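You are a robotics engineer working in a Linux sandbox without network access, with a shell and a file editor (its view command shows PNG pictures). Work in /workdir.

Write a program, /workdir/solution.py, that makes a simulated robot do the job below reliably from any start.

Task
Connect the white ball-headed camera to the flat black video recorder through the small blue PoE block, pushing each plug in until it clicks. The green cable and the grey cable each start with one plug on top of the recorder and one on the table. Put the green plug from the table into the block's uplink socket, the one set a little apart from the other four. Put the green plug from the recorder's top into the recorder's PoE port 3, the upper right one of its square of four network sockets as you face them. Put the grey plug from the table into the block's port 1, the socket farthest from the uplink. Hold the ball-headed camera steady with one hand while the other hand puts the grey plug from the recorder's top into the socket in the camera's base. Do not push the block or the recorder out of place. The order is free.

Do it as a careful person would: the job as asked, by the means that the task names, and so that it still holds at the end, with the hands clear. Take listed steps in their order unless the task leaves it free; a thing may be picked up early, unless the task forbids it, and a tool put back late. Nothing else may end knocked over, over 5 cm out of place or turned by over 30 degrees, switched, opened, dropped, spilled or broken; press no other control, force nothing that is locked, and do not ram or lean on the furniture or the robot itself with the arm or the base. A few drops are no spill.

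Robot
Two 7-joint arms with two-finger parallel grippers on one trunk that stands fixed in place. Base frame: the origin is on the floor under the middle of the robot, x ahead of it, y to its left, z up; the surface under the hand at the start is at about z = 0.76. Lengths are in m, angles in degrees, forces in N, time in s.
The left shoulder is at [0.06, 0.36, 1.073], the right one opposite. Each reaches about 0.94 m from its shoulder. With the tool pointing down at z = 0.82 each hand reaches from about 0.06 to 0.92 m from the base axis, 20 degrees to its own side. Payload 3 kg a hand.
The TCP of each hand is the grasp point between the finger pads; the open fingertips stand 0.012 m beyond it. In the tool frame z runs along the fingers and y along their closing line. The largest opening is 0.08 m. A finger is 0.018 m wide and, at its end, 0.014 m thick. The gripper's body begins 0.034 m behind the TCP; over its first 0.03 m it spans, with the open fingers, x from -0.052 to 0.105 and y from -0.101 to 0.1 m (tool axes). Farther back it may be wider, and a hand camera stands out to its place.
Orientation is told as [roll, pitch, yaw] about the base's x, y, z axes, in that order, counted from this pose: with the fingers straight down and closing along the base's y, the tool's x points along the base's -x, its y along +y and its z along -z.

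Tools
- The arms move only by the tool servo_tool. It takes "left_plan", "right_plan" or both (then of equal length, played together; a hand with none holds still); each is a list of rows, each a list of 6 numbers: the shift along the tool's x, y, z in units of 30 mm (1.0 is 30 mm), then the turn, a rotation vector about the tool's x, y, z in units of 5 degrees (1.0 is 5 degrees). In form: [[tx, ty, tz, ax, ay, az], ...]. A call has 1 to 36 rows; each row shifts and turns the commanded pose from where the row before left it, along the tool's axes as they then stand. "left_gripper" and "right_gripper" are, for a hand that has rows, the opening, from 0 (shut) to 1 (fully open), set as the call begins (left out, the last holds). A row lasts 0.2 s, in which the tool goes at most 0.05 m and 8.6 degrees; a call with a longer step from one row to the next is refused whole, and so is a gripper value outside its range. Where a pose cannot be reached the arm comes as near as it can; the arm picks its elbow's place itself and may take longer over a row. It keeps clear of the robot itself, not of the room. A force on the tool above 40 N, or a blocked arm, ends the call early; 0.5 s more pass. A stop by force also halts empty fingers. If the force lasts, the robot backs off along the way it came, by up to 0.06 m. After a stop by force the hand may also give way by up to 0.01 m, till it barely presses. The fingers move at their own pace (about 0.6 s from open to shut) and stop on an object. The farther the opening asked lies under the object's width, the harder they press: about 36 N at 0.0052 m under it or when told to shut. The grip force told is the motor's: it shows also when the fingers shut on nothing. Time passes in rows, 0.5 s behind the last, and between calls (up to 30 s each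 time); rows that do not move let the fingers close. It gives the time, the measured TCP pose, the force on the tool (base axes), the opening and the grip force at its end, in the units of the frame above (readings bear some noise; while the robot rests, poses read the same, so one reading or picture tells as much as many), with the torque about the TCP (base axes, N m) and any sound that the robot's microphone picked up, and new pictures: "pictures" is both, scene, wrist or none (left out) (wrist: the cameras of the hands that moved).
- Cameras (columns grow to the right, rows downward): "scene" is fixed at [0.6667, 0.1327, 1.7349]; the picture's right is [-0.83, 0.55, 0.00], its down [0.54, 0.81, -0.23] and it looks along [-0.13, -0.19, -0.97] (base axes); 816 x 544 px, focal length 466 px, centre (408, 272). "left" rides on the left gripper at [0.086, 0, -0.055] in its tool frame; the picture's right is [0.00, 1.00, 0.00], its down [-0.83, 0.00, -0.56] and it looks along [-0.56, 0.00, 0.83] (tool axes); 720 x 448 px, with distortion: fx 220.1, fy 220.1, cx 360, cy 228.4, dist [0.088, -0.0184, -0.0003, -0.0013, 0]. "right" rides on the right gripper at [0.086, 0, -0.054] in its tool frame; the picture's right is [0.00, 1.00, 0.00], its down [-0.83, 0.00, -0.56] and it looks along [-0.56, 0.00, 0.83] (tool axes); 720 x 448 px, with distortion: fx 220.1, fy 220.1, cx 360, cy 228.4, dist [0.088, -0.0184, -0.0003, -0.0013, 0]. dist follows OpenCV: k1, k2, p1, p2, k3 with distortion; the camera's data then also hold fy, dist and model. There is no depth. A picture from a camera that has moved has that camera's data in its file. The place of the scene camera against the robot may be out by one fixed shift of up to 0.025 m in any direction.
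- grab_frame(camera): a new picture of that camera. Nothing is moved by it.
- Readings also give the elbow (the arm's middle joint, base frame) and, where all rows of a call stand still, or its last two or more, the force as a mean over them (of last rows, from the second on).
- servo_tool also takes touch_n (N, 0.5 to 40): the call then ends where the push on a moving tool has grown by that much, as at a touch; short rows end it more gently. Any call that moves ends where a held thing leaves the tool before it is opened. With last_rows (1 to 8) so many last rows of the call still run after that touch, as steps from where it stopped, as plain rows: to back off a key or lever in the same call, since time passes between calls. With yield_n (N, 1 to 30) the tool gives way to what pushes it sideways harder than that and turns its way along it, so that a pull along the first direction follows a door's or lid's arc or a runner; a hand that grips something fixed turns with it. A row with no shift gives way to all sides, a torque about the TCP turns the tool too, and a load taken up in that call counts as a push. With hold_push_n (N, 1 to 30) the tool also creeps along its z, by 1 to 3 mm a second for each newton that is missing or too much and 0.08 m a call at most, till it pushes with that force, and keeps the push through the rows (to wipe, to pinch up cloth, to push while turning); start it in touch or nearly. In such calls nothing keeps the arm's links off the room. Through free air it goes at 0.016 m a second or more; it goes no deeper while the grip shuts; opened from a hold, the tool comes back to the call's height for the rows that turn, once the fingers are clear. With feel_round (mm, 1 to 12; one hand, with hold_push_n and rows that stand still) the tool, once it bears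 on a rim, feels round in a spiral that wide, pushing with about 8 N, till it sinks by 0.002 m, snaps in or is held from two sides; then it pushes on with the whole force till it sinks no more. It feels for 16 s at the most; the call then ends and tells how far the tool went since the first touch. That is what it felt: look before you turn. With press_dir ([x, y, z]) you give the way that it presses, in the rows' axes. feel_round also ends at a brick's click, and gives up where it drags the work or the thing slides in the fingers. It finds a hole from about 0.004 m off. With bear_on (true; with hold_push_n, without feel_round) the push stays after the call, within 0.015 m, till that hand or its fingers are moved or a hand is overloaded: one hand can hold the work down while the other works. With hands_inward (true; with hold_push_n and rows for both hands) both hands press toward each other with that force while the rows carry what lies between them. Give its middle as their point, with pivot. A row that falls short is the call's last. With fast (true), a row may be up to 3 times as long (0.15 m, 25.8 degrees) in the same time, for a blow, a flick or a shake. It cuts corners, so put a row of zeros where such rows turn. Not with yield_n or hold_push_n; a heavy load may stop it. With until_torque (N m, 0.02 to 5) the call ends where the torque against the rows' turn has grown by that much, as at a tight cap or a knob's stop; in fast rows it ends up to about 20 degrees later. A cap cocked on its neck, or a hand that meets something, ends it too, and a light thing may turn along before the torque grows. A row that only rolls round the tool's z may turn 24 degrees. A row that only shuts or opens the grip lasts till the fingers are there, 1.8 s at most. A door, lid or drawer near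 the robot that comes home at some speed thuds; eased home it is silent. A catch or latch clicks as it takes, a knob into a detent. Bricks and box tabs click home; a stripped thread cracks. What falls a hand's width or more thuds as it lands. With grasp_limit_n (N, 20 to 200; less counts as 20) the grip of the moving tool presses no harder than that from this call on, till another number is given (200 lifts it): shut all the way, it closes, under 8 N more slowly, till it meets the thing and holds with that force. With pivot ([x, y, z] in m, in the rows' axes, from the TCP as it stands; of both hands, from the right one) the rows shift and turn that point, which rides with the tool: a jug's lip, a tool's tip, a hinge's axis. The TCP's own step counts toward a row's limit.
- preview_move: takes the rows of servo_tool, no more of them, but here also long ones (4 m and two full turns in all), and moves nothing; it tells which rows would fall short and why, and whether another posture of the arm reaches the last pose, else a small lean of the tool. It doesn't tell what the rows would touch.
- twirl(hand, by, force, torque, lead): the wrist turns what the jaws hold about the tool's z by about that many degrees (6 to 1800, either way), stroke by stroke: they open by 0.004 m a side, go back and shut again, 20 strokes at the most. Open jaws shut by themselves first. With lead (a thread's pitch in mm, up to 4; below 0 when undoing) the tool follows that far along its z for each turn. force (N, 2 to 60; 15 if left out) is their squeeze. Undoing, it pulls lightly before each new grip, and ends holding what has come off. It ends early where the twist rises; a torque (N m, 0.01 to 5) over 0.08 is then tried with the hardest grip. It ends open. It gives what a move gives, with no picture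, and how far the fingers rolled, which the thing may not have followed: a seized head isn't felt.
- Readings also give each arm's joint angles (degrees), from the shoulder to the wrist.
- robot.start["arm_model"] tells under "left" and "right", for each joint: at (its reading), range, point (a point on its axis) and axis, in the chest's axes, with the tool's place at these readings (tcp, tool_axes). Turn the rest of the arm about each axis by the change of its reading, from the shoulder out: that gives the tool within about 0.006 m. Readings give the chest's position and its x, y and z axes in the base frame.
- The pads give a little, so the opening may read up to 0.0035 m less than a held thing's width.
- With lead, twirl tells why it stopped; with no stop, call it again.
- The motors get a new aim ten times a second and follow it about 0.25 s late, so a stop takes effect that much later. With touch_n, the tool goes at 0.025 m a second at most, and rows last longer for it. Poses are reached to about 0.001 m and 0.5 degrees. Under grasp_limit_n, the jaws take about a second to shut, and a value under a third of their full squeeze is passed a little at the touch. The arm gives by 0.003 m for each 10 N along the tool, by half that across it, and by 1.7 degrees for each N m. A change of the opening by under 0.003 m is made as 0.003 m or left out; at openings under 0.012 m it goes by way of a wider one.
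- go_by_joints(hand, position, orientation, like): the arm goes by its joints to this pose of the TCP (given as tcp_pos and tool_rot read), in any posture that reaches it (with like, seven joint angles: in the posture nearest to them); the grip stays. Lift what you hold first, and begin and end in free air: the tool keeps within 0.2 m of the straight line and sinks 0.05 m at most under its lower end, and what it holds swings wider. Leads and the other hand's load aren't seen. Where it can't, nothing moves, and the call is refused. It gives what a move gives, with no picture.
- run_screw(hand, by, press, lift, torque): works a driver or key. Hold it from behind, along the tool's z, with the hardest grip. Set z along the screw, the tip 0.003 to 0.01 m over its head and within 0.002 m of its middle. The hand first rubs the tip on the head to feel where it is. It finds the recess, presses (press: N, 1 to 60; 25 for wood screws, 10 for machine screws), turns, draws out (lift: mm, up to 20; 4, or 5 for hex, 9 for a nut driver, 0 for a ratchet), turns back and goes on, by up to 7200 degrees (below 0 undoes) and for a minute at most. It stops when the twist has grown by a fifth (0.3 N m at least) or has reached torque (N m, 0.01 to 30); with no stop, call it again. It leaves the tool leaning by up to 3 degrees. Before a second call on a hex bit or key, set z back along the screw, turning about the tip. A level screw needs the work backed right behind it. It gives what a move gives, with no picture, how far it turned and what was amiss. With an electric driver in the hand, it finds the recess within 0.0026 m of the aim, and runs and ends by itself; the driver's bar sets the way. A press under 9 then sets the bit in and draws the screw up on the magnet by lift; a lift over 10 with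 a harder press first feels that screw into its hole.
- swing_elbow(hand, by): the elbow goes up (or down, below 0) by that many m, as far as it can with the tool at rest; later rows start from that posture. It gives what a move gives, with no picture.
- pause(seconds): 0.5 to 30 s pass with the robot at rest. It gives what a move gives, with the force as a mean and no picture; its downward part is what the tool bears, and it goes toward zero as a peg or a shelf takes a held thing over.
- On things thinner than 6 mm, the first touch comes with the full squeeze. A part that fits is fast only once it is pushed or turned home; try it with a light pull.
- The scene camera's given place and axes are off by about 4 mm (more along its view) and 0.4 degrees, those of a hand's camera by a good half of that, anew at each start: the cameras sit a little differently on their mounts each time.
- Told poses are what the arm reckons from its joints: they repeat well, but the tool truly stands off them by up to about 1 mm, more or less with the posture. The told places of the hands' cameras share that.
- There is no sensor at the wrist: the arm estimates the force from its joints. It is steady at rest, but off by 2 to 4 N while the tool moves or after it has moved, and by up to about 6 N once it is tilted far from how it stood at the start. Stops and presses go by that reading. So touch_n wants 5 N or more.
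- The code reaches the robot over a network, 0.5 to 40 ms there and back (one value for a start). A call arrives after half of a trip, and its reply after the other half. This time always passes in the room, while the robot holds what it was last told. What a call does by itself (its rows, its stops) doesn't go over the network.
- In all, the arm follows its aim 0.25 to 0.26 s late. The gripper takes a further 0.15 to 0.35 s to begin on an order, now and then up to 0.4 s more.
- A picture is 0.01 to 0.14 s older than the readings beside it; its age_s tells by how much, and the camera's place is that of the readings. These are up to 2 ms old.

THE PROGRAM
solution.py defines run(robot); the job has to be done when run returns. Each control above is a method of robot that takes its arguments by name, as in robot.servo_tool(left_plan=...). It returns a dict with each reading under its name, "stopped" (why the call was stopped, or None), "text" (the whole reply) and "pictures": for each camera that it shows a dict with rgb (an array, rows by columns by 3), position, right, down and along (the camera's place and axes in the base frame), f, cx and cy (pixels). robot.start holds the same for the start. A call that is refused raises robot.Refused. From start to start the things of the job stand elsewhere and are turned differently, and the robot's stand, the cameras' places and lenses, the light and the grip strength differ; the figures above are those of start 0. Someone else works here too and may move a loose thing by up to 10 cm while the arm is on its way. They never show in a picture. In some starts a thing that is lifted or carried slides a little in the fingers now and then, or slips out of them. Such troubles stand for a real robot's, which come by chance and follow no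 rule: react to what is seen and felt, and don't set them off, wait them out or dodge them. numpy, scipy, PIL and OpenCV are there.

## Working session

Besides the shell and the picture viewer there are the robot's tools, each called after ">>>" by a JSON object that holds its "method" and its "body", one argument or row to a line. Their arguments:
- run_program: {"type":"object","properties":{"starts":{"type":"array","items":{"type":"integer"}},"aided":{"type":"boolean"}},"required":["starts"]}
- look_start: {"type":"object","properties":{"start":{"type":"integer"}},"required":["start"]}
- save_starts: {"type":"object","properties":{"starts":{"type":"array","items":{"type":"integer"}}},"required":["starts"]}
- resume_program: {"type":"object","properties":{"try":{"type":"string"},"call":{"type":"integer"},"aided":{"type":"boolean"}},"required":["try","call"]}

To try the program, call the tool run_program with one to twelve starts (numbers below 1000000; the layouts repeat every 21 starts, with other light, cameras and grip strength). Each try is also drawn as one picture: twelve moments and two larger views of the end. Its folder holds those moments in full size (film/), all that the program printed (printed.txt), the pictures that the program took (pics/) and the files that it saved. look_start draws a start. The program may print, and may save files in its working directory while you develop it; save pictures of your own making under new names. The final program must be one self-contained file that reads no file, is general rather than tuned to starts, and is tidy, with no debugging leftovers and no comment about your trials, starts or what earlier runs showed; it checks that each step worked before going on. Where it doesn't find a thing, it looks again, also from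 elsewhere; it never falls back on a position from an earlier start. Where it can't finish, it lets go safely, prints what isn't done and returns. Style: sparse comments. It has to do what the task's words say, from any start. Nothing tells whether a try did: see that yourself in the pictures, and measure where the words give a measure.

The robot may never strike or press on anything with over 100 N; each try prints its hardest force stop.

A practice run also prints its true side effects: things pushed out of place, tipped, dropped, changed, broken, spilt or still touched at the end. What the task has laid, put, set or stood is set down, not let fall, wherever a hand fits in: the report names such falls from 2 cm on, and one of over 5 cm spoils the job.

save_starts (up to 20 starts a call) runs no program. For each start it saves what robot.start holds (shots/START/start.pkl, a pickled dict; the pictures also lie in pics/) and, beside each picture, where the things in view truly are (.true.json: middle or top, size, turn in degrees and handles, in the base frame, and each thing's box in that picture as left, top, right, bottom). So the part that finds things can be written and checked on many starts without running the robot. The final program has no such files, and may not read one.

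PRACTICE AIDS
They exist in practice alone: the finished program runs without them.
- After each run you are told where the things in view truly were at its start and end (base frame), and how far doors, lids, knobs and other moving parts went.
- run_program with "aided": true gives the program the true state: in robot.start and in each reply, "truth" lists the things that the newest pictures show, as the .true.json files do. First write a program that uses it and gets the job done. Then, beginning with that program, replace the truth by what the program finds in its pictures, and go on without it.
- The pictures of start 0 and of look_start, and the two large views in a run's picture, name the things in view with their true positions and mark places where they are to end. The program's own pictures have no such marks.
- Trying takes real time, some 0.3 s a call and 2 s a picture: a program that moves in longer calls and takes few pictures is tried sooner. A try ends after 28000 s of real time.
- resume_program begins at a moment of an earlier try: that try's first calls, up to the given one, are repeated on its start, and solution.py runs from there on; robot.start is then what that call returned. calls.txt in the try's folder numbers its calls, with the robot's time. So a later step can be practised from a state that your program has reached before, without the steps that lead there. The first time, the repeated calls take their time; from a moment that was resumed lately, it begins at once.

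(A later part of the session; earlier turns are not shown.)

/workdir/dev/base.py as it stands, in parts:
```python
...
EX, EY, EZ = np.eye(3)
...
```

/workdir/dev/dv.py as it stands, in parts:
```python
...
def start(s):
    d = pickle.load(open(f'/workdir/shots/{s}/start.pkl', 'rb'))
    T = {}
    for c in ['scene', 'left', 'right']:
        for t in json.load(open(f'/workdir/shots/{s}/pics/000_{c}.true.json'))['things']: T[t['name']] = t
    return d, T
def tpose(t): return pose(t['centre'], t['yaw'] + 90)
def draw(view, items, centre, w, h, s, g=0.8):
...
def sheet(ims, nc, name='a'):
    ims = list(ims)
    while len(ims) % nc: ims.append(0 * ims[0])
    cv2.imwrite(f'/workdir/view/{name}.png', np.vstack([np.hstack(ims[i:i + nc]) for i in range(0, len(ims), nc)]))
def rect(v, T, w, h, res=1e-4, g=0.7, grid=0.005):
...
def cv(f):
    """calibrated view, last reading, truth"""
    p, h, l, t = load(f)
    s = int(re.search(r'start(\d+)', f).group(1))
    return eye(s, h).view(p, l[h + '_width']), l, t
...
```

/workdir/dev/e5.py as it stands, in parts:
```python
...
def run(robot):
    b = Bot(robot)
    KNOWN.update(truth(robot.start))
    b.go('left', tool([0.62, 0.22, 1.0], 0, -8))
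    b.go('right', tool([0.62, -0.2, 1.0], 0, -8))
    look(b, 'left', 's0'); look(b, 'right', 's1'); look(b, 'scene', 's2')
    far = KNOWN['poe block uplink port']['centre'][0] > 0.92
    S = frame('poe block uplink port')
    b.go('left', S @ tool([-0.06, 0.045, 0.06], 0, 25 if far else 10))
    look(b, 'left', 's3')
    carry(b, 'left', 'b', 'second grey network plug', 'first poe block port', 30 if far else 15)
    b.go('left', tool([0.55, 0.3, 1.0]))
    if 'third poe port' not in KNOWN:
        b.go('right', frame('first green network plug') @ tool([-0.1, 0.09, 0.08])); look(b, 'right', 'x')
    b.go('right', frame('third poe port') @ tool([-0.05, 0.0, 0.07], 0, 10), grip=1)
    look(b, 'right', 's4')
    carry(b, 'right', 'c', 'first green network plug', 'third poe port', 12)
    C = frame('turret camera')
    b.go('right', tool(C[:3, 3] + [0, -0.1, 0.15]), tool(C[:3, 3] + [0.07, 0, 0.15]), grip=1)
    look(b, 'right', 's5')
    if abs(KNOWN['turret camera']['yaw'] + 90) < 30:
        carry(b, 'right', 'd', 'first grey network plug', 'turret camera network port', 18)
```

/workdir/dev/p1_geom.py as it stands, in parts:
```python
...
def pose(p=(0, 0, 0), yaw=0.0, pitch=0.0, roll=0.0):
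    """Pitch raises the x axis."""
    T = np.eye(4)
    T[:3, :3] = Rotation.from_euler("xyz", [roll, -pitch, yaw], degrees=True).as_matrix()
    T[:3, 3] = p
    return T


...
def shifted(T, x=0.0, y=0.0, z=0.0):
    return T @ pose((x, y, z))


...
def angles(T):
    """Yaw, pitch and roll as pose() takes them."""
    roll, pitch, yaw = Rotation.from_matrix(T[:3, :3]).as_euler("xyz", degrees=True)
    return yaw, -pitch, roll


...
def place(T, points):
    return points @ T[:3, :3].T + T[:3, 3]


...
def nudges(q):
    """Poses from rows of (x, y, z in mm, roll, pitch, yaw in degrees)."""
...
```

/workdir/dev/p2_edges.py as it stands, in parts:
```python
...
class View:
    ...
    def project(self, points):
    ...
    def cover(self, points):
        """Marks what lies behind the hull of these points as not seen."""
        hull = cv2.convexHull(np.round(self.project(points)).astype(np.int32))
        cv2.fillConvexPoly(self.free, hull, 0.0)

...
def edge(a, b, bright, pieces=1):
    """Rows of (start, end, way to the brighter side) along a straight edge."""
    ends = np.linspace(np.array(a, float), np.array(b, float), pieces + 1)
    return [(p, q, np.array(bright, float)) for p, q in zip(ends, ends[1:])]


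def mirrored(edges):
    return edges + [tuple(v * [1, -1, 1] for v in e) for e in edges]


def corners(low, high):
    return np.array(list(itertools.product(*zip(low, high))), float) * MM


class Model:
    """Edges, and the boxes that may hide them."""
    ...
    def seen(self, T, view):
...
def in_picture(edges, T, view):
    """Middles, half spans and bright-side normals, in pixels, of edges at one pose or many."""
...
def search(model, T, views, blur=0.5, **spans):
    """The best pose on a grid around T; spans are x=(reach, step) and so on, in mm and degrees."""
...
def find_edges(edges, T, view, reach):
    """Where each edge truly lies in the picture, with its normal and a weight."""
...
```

View /workdir/view/a.png

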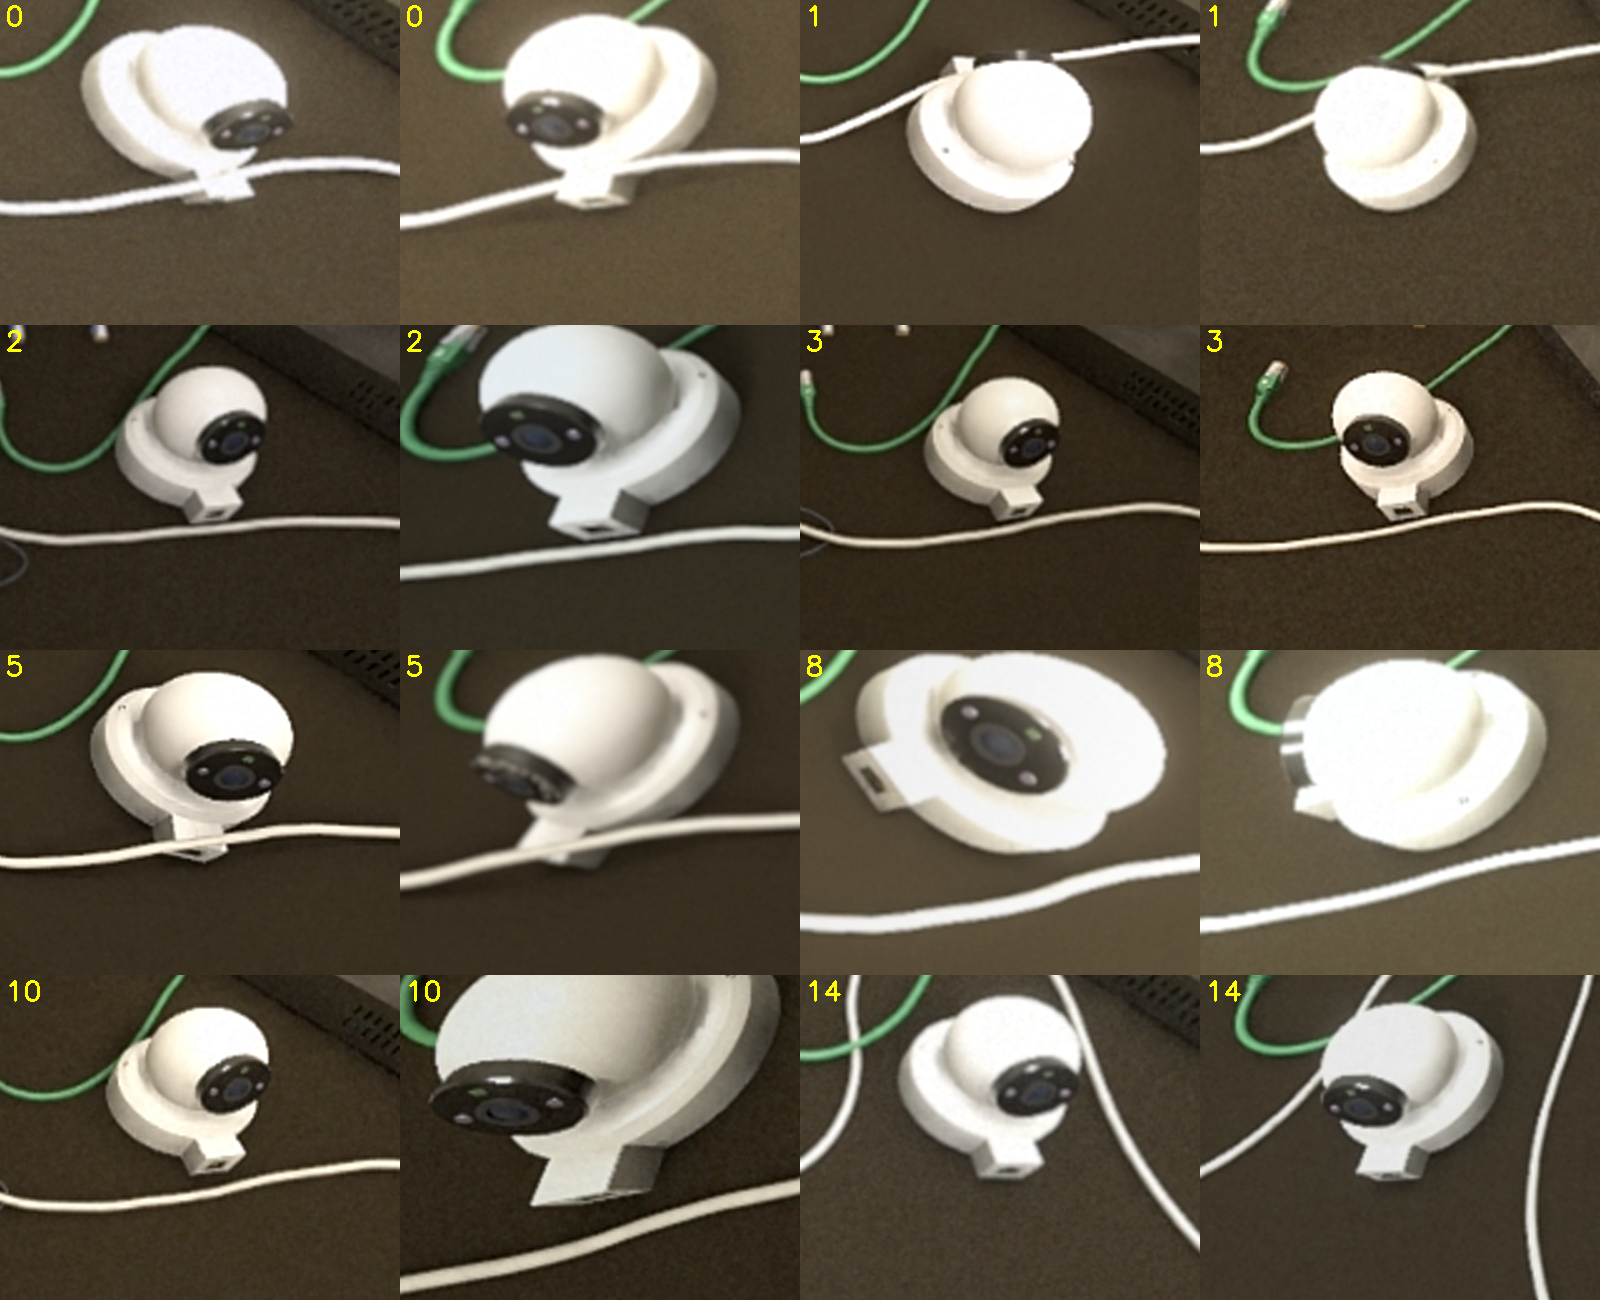

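```bash
cd /workdir && cat > /tmp/a.py <<'E'
exec(open('/workdir/dev/dv.py').read())
ims=[]
for s,tag,name in [(17,'b','second grey network plug'),(4,'b','second grey network plug'),(17,'c','first green network plug'),(4,'c','first green network plug')]:
  for k,z in [('0',0.0045),('1',0.0045)]:
    v,l,t=cv(f'007_start{s}/{tag}{k}')
    P=pose(t[name]['centre'],t[name]['yaw']+90,t[name]['tilt']-90)
    print(place(inv(P),v.camera[:3,3]))
    ims.append(rect(v,shifted(P,0,0,z)@pose(yaw=-90),0.024,0.06,0.6e-4,1.0))
sheet(ims,4)
im=cv2.imread('/workdir/view/a.png'); cv2.imwrite('/workdir/view/a.png',cv2.resize(im,None,fx=.8,fy=.8,interpolation=cv2.INTER_AREA))
E
python3 /tmp/a.py
```

```text
[-0.09 -0.    0.13]
[-0.07 -0.    0.09]
[-0.09 -0.    0.14]
[-0.07 -0.    0.09]
[-0.08  0.    0.14]
[-0.06  0.    0.1 ]
[-0.08 -0.    0.14]
[-0.06 -0.    0.09]
```

View /workdir/view/a.png

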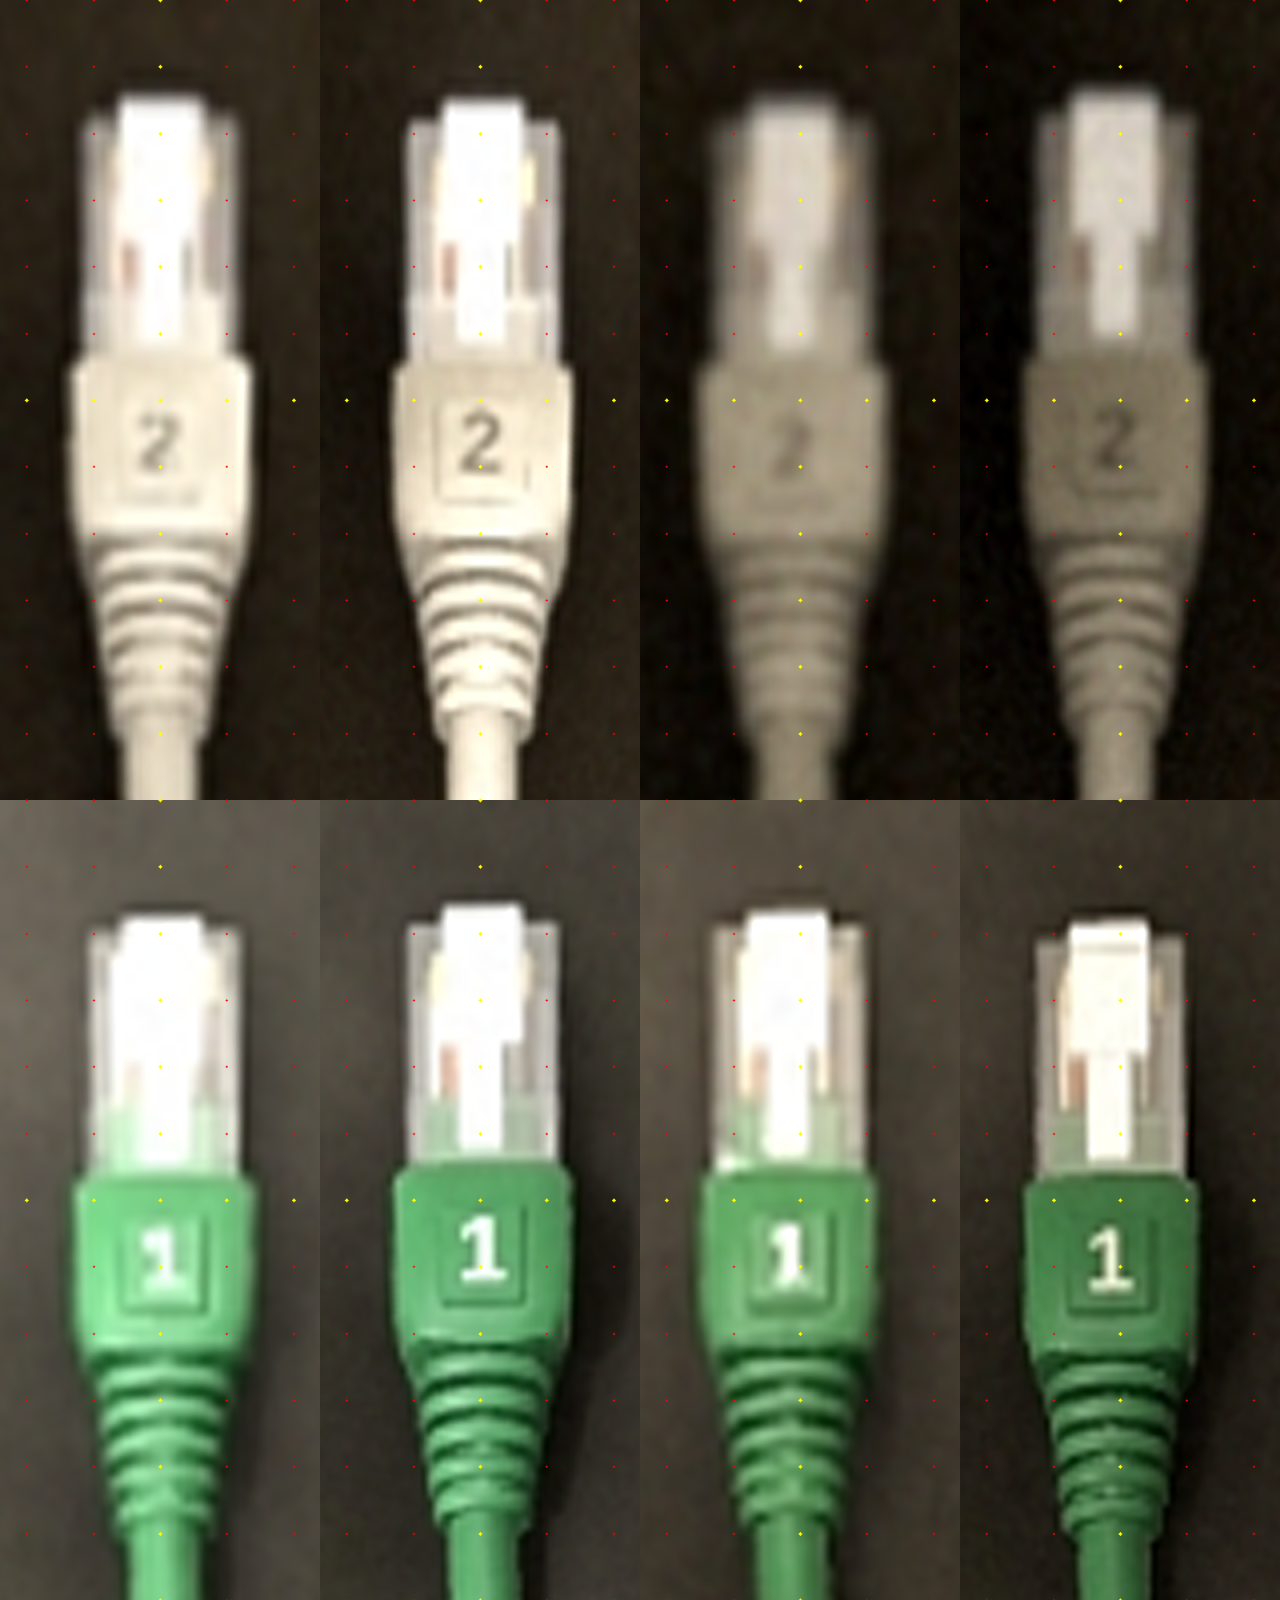

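```bash
cd /workdir && cat > /tmp/a.py <<'E'
exec(open('/workdir/dev/dv.py').read())
ims=[]
for s,tag in [(0,'b'),(4,'b'),(1,'c'),(0,'d'),(8,'c')]:
  for k in '34678':
    v,l,t=cv(f'007_start{s}/{tag}{k}')
    ims.append(draw(v,[],v.project(v.hand[:3,3])-[0,12],56,64,5,0.6))
sheet(ims,5)
E
python3 /tmp/a.py; grep -h REL runs/007_start{0,4}/printed.txt | grep -E " (b|d)[3-8]"
```

```text
  REL b3 [-4.7 -0.6 11.7] -90.0 90 0.0123
  REL b4 [-4.7 -0.8 11.7] -90.0 90 0.0123
  REL b5 [-4.9 -0.9 11.4] -90.0 90 0.0123
  REL b6 [-4.4 -0.3 10.9] -90.0 90 0.0123
  REL b7 [-5.  -0.9 11.9] -90.0 90 0.0123
  REL b8 [-4.9 -0.9 12. ] -90.0 89 0.0123
  REL d3 [-2.7  0.2 11.7] -90.0 89 0.0123
  REL d4 [-1.6  0.7 12.8] -85.0 115 0.0122
  REL d5 [-1.2 -0.3 12.8] -85.0 115 0.0122
  REL d6 [-1.3  0.5 13.2] -85.0 114 0.0122
  REL d7 [-0.8  0.5 13.1] -85.0 102 0.0122
  REL d8 [-1.2  0.5 13.3] -90.0 95 0.0122
  REL b3 [ 0.5 -0.3 12.7] -90.0 89 0.0123
  REL b4 [ 0.8  0.  13.3] -90.0 89 0.0123
  REL b5 [ 0.8  0.  13.3] -90.0 89 0.0123
  REL b6 [ 0.2  0.1 13.4] -90.0 89 0.0123
  REL b7 [-0.1 -0.3 13. ] -90.0 89 0.0123
  REL b8 [ 0.5 -0.4 13.6] -90.0 89 0.0123
  REL d3 [-2.8  0.1 11.2] -91.0 89 0.0123
  REL d4 [-3.2  0.4 11.3] -91.0 89 0.0123
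  REL d5 [-3.4 -0.1 11.4] -91.0 89 0.0123
  REL d6 [-2.6 -0.2 10.9] -91.0 89 0.0123
  REL d7 [-3.  -0.3 11.6] -91.0 89 0.0123
  REL d8 [-2.6 -0.4 11.5] -90.0 89 0.0123
```

View /workdir/view/a.png

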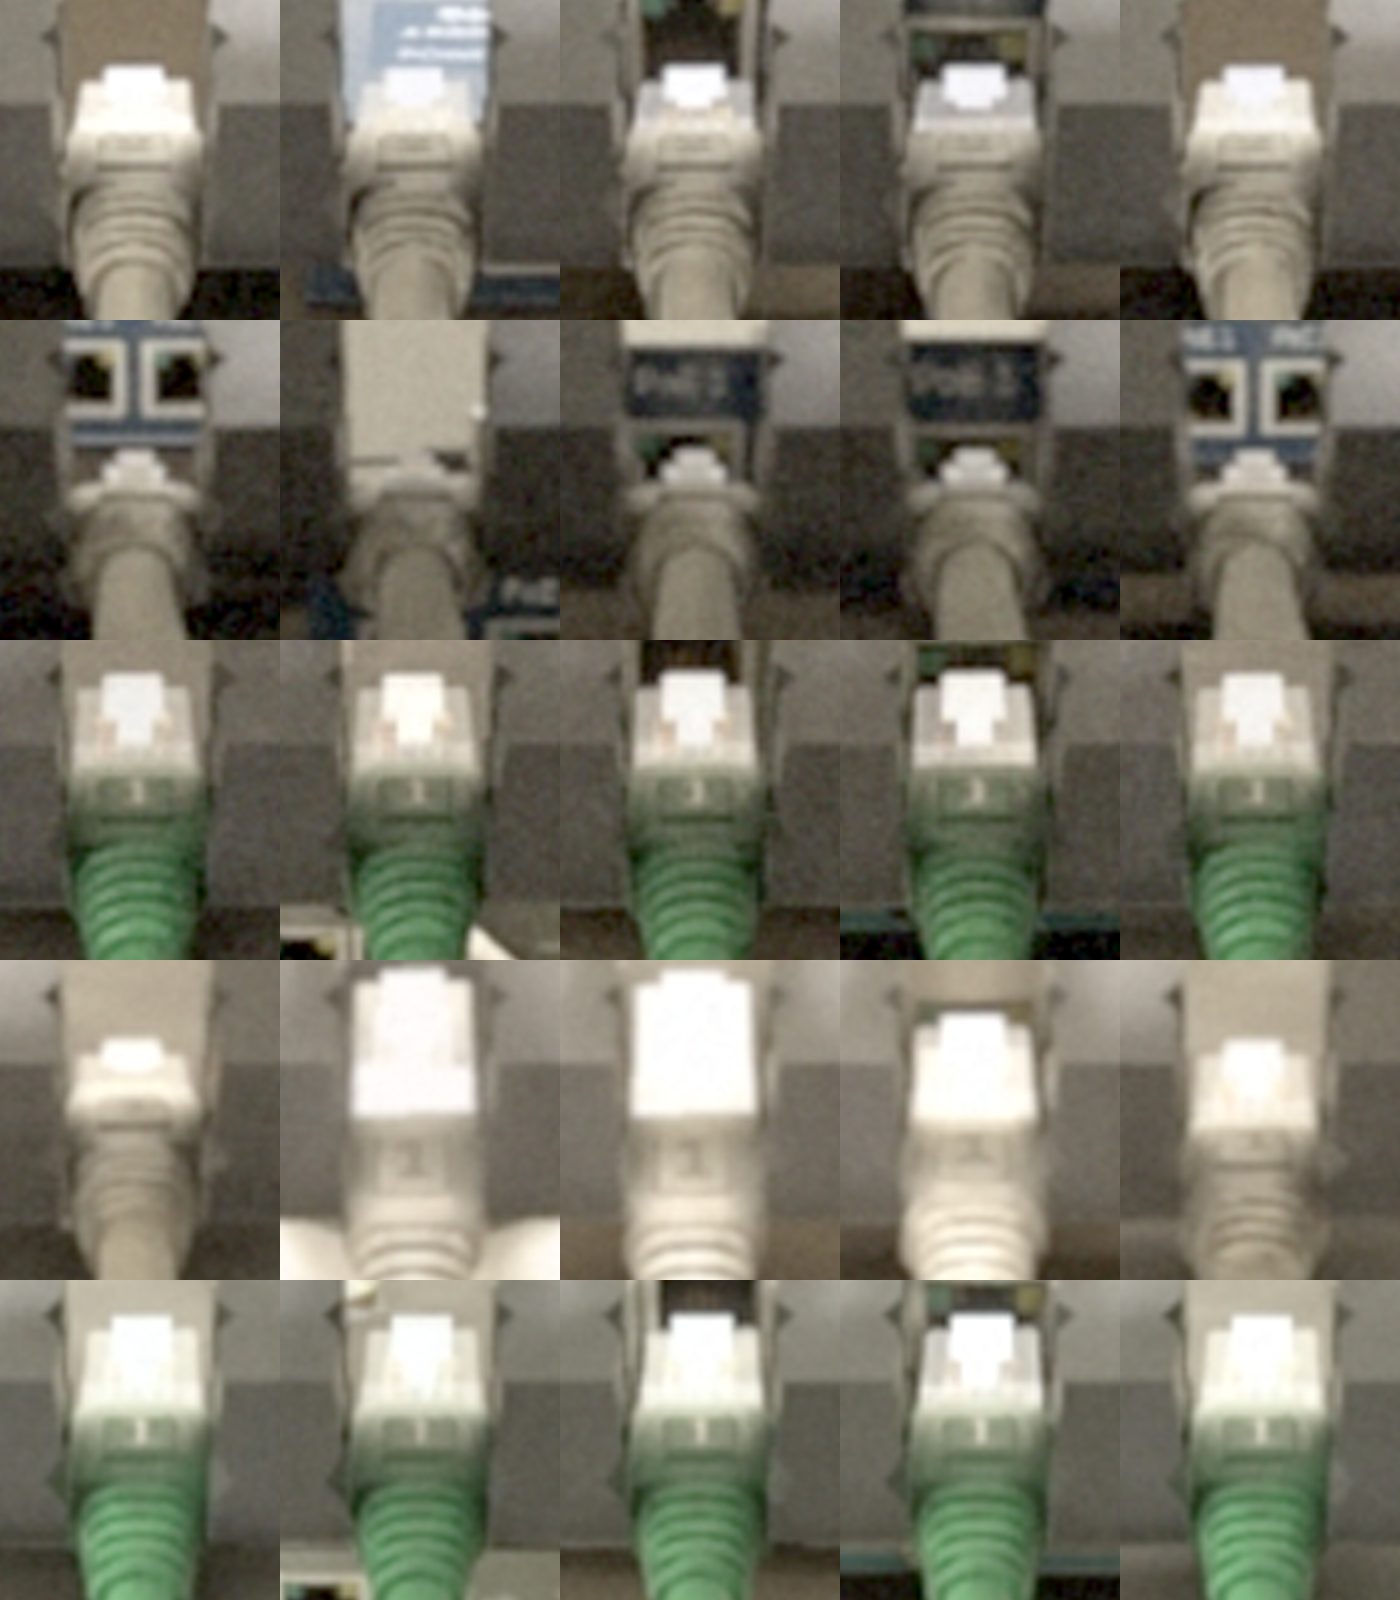

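```bash
cd /workdir && cat >> dev/dv.py <<'E'
def bundle(make, par, free, sets, slack, its=4, reach=1.5, quiet=False):
    """sets: list of [T, views]; tunes the named parameters."""
    from scipy.optimize import least_squares
    Ts = [s[0] for s in sets]
    for it in range(its):
        m = make(par); obs = []; Q = []
        for i, (T, views) in enumerate(sets):
            F, sc = fit(m, T, views, slack, Ts[i]); Ts[i] = F
            D = inv(T) @ F; Q.append(np.r_[D[:3, 3] / MM, angles(D), sc])
            for v in views:
                e = m.seen(F, v); idx = [int(np.argmin(np.abs(m.edges - k).sum((1, 2)))) for k in e]
                tg, n, wt, fr = find_edges(e, F, v, reach)
                obs.append((i, idx, tg, n, wt, v))
        q0 = np.array(Q)[:, [0, 1, 2, 5, 4, 3]]; sl = np.maximum(np.array(slack, float), 1e-3)
        def f(x, full=False):
            p = dict(par); p.update(zip(free, x[:len(free)])); mm = make(p); out = []
            q = x[len(free):].reshape(-1, 6); P = [sets[i][0] @ nudges(q[i])[0] for i in range(len(sets))]
            R = np.full((len(obs), len(mm.edges)), np.nan); W = R.copy()
            for j, (i, idx, tg, n, wt, v) in enumerate(obs):
                r = ((in_picture(mm.edges[idx], P[i], v)[0] - tg) * n).sum(1); out.append(r * np.sqrt(wt) / .25)
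                R[j, idx] = np.where(wt > .1, r, np.nan); W[j, idx] = wt
            if full: return R, W
            return np.concatenate(out + [(q / sl).ravel(), (x[:len(free)] - [par[k] for k in free]) / 3])
        r = least_squares(f, np.r_[[par[k] for k in free], q0.ravel()], loss='cauchy', f_scale=1.5, max_nfev=8)
        par = dict(par); par.update({k: round(float(x), 2) for k, x in zip(free, r.x)})
        print({k: par[k] for k in free})
    R, W = f(r.x, True)
    import warnings; warnings.simplefilter('ignore')
    if not quiet: print(np.array(Q)); print('med', np.nanmedian(R, 0), '\nmad', np.nanmedian(np.abs(R), 0), '\nw', np.nanmean(W, 0))
    return par, Ts
E
cat > dev/t_plug.py <<'E'
exec(open('/workdir/dev/dv.py').read())
par=dict(wn=5.85,zn=2.7,xn=22.5,wb=6.7,zb=3.5,wl=3.05,xl=22.5,zl=4.4,t1=6.0,t2=3.9,xr=-10.5,zr=5,xb=2,zf=5)
def make(p):
    e=edge((6,p['wn'],p['zn']),(21,p['wn'],p['zn']),-EY,3)+edge((-9,p['wb'],p['zb']),(1,p['wb'],p['zb']),-EY,2)
    e+=edge((-12,p['t1'],1),(-22,p['t2'],0),-EY,2)+edge((p['xn'],3.7,p['zn']),(p['xn'],5.4,p['zn']),-EX+-EZ)
    e+=edge((p['xl'],0,p['zl']),(p['xl'],2.6,p['zl']),-EX-EZ)+edge((14,p['wl'],5.4),(22,p['wl'],p['zl']),-EY)
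    e+=edge((p['xr'],0,p['zr']),(p['xr'],4,p['zr']),EX+EZ)
    return Model(mirrored(e))
sets=[]
for s in [0,1,4,8,9,17]:
  for tag,name in [('b','second grey network plug'),('c','first green network plug'),('d','first grey network plug')]:
    if tag=='d' and s in (1,8): continue
    vs=[cv(f'007_start{s}/{tag}{k}') for k in '012']
    t=vs[0][2][name]; P=pose(t['centre'],t['yaw']+90,t['tilt']-90)
    if s==8 and tag=='b' or s==4 and tag=='b': vs=vs[:2]
    sets.append([P,[v[0] for v in vs]])
par,Ts=bundle(make,par,['wn','zn','xn','wb','wl','xl','zl','t1','t2','xr','zr'],sets,(1,1,1,1,1,1))
ims=[]
for i in [0,1,5,13]:
    for v in sets[i][1][:3]: ims.append(draw(v,[(make(par),Ts[i],(0,0,255))],v.project(Ts[i][:3,3]),70,90,4))
sheet(ims,6)
E
python3 dev/t_plug.py
```

```text
{'wn': 5.78, 'zn': 3.83, 'xn': 21.82, 'wb': 6.79, 'wl': 3.12, 'xl': 22.08, 'zl': 5.16, 't1': 5.44, 't2': 3.86, 'xr': -10.71, 'zr': 5.65}
{'wn': 5.77, 'zn': 4.01, 'xn': 21.69, 'wb': 6.79, 'wl': 3.1, 'xl': 21.94, 'zl': 5.36, 't1': 5.38, 't2': 3.88, 'xr': -10.68, 'zr': 5.62}
{'wn': 5.77, 'zn': 3.99, 'xn': 21.68, 'wb': 6.79, 'wl': 3.1, 'xl': 21.92, 'zl': 5.33, 't1': 5.38, 't2': 3.87, 'xr': -10.52, 'zr': 5.34}
{'wn': 5.77, 'zn': 3.93, 'xn': 21.68, 'wb': 6.78, 'wl': 3.1, 'xl': 21.93, 'zl': 5.27, 't1': 5.38, 't2': 3.87, 'xr': -10.49, 'zr': 5.24}
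[[ 0.4   0.1  -0.32  0.26 -2.25  0.23  0.83]
 [-2.18 -0.18  0.37 -0.07  0.15 -0.18  0.7 ]
 [ 0.36 -0.04  0.07 -0.56 -2.65 -0.09  0.77]
 [ 0.19 -0.25 -2.78 -0.17  1.61 -0.13  1.  ]
 [ 0.9   0.69 -2.08  0.32  0.01 -0.26  0.91]
 [-0.67  0.41  0.92  0.04 -0.33 -0.1   1.  ]
 [-0.04  0.77 -1.97  0.26  0.27 -0.71  0.94]
 [ 0.55  0.65 -2.46 -0.23  0.77  0.12  0.98]
 [-0.75  0.32  0.55  0.1   0.56  0.01  0.86]
 [-0.53  0.4  -1.56  0.3   0.44 -0.53  0.88]
 [ 0.29 -0.68 -0.17  0.06 -2.82  0.18  0.76]
 [-0.81 -0.41  0.25  0.82 -0.44 -0.37  0.59]
 [-0.04  0.82  0.59 -0.47 -3.03 -0.13  0.67]
 [ 1.35 -0.03 -1.94 -0.16  1.12  0.12  0.98]
 [ 0.26 -0.24 -1.28 -0.01  0.29 -0.46  0.95]
 [ 0.31  0.29 -1.84 -0.34  0.78  0.13  0.97]]
med [ 0.09 -0.07 -0.13 -0.08  0.02  0.02 -0.02 -0.03  0.01  0.05 -0.    0.04 -0.01 -0.06 -0.09  0.06 -0.01  0.01  0.05  0.03 -0.07 -0.02] 
mad [0.25 0.23 0.22 0.18 0.22 0.15 0.21 0.16 0.14 0.24 0.15 0.23 0.21 0.17 0.22 0.21 0.24 0.24 0.18 0.15 0.2  0.18] 
w [0.84 0.79 0.78 0.79 0.85 0.86 0.89 0.4  0.64 0.77 0.74 0.84 0.81 0.79 0.74 0.78 0.73 0.77 0.4  0.64 0.79 0.74]
```

View /workdir/view/a.png

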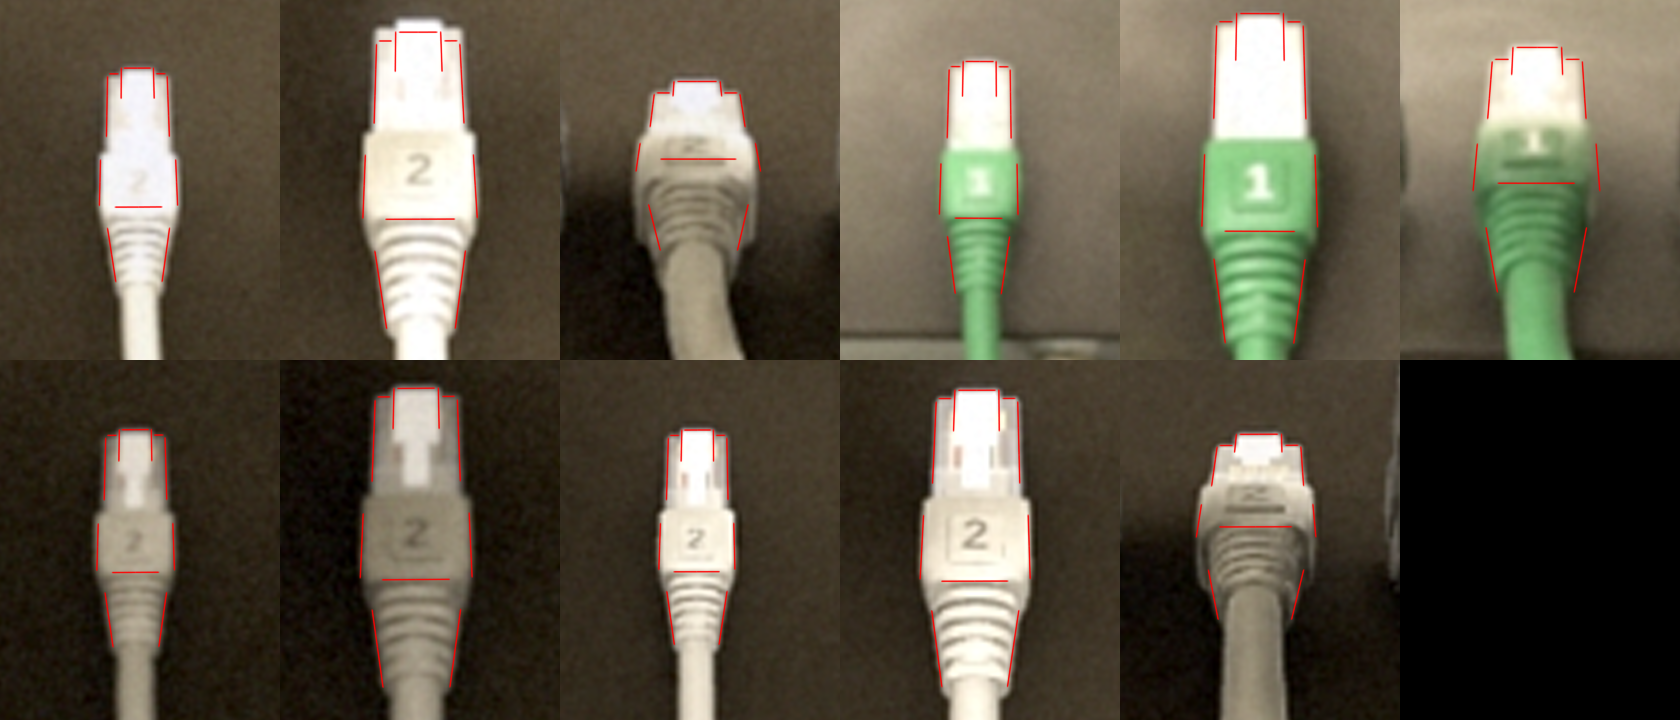

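```bash
cd /workdir && cat > dev/t_block.py <<'E'
exec(open('/workdir/dev/dv.py').read())
par=dict(wo=8.15,wi=6.2,to=6.85,bo=-6.85,ti=4.7,bi=-4.8,top=15.3,yl=105.5,yr=-19.5)
def frame(y,z,p,up=1):
    e=edge((0,p['wo'],-5),(0,p['wo'],5),-EY,1)+edge((0,p['wi'],-4),(0,p['wi'],1.5),EY,1)
    e=mirrored(e)
    e+=edge((0,-6.5,p['to']),(0,6.5,p['to']),-EZ,2)+edge((0,-6.5,p['bo']),(0,6.5,p['bo']),EZ,2)
    e+=edge((0,-2.5,p['ti']),(0,2.5,p['ti']),EZ)+edge((0,-5,p['bi']),(0,5,p['bi']),-EZ,2)
    return [(a*[1,1,up]+[0,y,z],b*[1,1,up]+[0,y,z],c*[1,1,up]) for a,b,c in e]
def make(p):
    e=sum((frame(y,0,p) for y in (0,30,50,70,90)),[])
    e+=edge((0,-17,p['top']),(0,103,p['top']),EZ,8)
    return Model(e)
if __name__=='__main__':
  m=make(par)
  for s in [0,1,4,8,9,17]:
    d,T=start(s); P=shifted(tpose(T['poe block uplink port']),-0.0075)
    for k in ['s0','s3','b0','b1','b2','b4','b5','b6','b7']:
        v,l,t=cv(f'007_start{s}/{k}')
        if k in ('b4','b5','b6','b7'): v.cover(place(v.hand,corners((-25,-7,4),(30,7,20)))); v.cover(place(v.hand,corners((20,-7,0),(70,7,25))))
        G,sc=search(m,P,[v],0.8,y=(3,.5),z=(3,.5))
        F,sh=fit(m,P,[v],(3,3,3,.3,.01,1),G)
        D=inv(P)@F; print(s,k,D[:3,3]/MM,np.array(angles(D)),round(sh,2),round(sc,2),place(inv(P),v.camera[:3,3]))
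E
python3 dev/t_block.py
```

```text
0 s0 [-1.76  0.15  1.82] [ 0.12 -0.    0.01] 0.92 0.5 [-0.3   0.06  0.29]
0 s3 [-0.75  0.13  2.07] [ 0.07 -0.    0.03] 1.0 0.85 [-0.15  0.05  0.1 ]
0 b0 [-1.74  0.02 -0.94] [-0.09 -0.    0.03] 1.0 0.81 [-0.23  0.08  0.13]
0 b1 [-1.15  0.08  2.56] [ 0.74 -0.    0.26] 0.92 0.88 [-0.21  0.08  0.08]
0 b2 [-2.97  0.35  0.47] [ 0.68 -0.    0.14] 1.0 0.86 [-0.25  0.08  0.03]
0 b4 [-1.55  0.67  0.55] [-0.13 -0.    0.16] 0.83 0.82 [-0.17  0.09  0.07]
0 b5 [-1.76  0.81  0.6 ] [ 0.35 -0.    0.08] 0.91 0.87 [-0.14  0.09  0.06]
0 b6 [-2.76  0.86  0.75] [ 0.87 -0.    0.13] 0.73 0.79 [-0.15  0.09  0.04]
0 b7 [-2.42  1.28  0.77] [ 0.95 -0.    0.22] 0.94 0.88 [-0.13  0.09  0.04]
1 s0 [-2.71 -1.87 -0.65] [-0.25 -0.    0.05] 1.0 0.47 [-0.29  0.06  0.29]
1 s3 [-1.71 -0.85 -1.08] [-0.17 -0.    0.07] 0.98 0.84 [-0.15  0.05  0.1 ]
1 b0 [-2.72 -1.11 -1.5 ] [ 0.19 -0.    0.25] 0.98 0.79 [-0.23  0.08  0.13]
1 b1 [-2.25 -0.78 -0.8 ] [ 0.28 -0.    0.05] 0.92 0.85 [-0.21  0.08  0.08]
1 b2 [-2.   -0.94 -1.3 ] [ 0.4  -0.    0.14] 0.93 0.87 [-0.25  0.08  0.03]
1 b4 [-2.57 -0.39 -0.91] [ 0.26 -0.    0.26] 0.79 0.83 [-0.17  0.09  0.07]
1 b5 [-2.62  0.21 -0.58] [ 0.54 -0.    0.28] 0.91 0.85 [-0.14  0.09  0.06]
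1 b6 [-3.05  0.   -1.  ] [ 0.53 -0.    0.17] 0.67 0.71 [-0.15  0.09  0.04]
1 b7 [-2.44  0.09 -0.72] [ 0.52 -0.    0.2 ] 0.94 0.87 [-0.13  0.09  0.04]
4 s0 [-1.45  0.61  0.13] [-0.16 -0.    0.04] 0.63 0.34 [-0.39  0.01  0.3 ]
4 s3 [-0.89  0.58  0.32] [ 0.19 -0.    0.16] 1.0 0.79 [-0.16  0.04  0.08]
4 b0 [-1.48  0.62 -0.01] [ 0.01  0.   -0.02] 0.97 0.72 [-0.23  0.08  0.13]
4 b1 [-1.55  0.41  0.84] [ 0.2  -0.    0.07] 0.97 0.8 [-0.21  0.08  0.08]
4 b2 [-1.22  0.11  0.18] [ 0.15 -0.   -0.1 ] 0.95 0.81 [-0.26  0.08  0.01]
4 b4 [-1.94  0.81  0.57] [ 0.7  -0.    0.28] 1.0 0.8 [-0.17  0.09  0.05]
4 b5 [-1.42  0.83  0.37] [ 0.95 -0.    0.22] 0.9 0.82 [-0.15  0.09  0.04]
4 b6 [-1.75  1.22  0.15] [ 1.1  -0.    0.12] 0.86 0.85 [-0.16  0.09  0.02]
4 b7 [-1.61  1.02  0.65] [ 1.07 -0.    0.1 ] 0.91 0.84 [-0.14  0.09  0.02]
8 s0 [-3.22  0.43  0.89] [ 0.08 -0.    0.02] 0.73 0.41 [-0.29  0.06  0.29]
8 s3 [-1.1   0.11  1.21] [ 0.12 -0.    0.02] 1.0 0.81 [-0.14  0.04  0.1 ]
8 b0 [-2.8   0.03 -0.18] [-0.1 -0.   0.1] 1.0 0.81 [-0.23  0.08  0.12]
8 b1 [-1.95  0.33  0.83] [ 0.66 -0.    0.26] 0.92 0.86 [-0.21  0.08  0.08]
8 b2 [-3.    0.34  0.35] [ 0.58 -0.    0.02] 0.93 0.87 [-0.25  0.08  0.03]
8 b4 [-2.42  0.7   1.05] [ 0.69 -0.    0.16] 0.89 0.83 [-0.16  0.09  0.07]
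8 b5 [-1.82  0.74  0.93] [ 0.44 -0.    0.22] 0.91 0.86 [-0.13  0.09  0.06]
8 b6 [-2.34  1.02  1.04] [ 0.66 -0.    0.1 ] 0.7 0.75 [-0.14  0.09  0.04]
8 b7 [-2.33  1.4   0.89] [ 1.17 -0.    0.23] 0.94 0.87 [-0.13  0.09  0.04]
9 s0 [-3.34 -1.45  0.01] [ 0.16 -0.    0.03] 0.63 0.38 [-0.34  0.01  0.29]
9 s3 [-0.34 -0.93  2.24] [-0.06  0.   -0.03] 0.95 0.81 [-0.15  0.05  0.1 ]
9 b0 [-0.38 -1.42 -0.8 ] [ 0.07  0.   -0.05] 0.82 0.73 [-0.23  0.08  0.12]
9 b1 [-1.93 -0.67  2.15] [ 0.27 -0.    0.08] 0.97 0.84 [-0.21  0.08  0.08]
9 b2 [-3.62 -0.63 -0.4 ] [ 0.16 -0.    0.09] 0.95 0.82 [-0.25  0.08  0.03]
9 b4 [-0.58 -1.28  0.62] [-0.01 -0.   -0.02] 0.95 0.84 [-0.17  0.09  0.07]
9 b5 [-1.45 -0.39  1.12] [ 0.61 -0.    0.19] 0.92 0.84 [-0.14  0.09  0.06]
9 b6 [-0.99 -0.58  0.51] [ 0.4  -0.   -0.02] 0.76 0.83 [-0.15  0.09  0.04]
9 b7 [-2.1   0.34 -0.3 ] [ 0.86 -0.    0.13] 0.94 0.85 [-0.13  0.09  0.04]
17 s0 [-0.92 -1.15  0.3 ] [0.02 0.   0.03] 0.87 0.5 [-0.3   0.01  0.29]
17 s3 [-1.21 -0.59  0.35] [ 0.01 -0.    0.01] 0.97 0.83 [-0.15  0.04  0.1 ]
17 b0 [-1.15 -0.36  0.77] [ 0.29 -0.    0.04] 1.0 0.82 [-0.23  0.08  0.13]
17 b1 [-1.26 -0.58  0.59] [ 0.35 -0.    0.09] 0.92 0.87 [-0.21  0.08  0.08]
17 b2 [-1.58 -0.45 -0.19] [ 0.21 -0.    0.18] 0.92 0.88 [-0.25  0.08  0.03]
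17 b4 [-1.87  0.17  0.23] [ 0.58 -0.    0.11] 0.92 0.86 [-0.17  0.09  0.07]
17 b5 [-1.58 -0.33  0.58] [ 0.47 -0.    0.17] 0.92 0.88 [-0.14  0.09  0.06]
17 b6 [-2.78  0.85  0.56] [ 0.83 -0.    0.18] 0.79 0.8 [-0.15  0.09  0.04]
17 b7 [-2.42  0.63  0.24] [ 0.81 -0.    0.24] 0.94 0.88 [-0.13  0.09  0.04]
```

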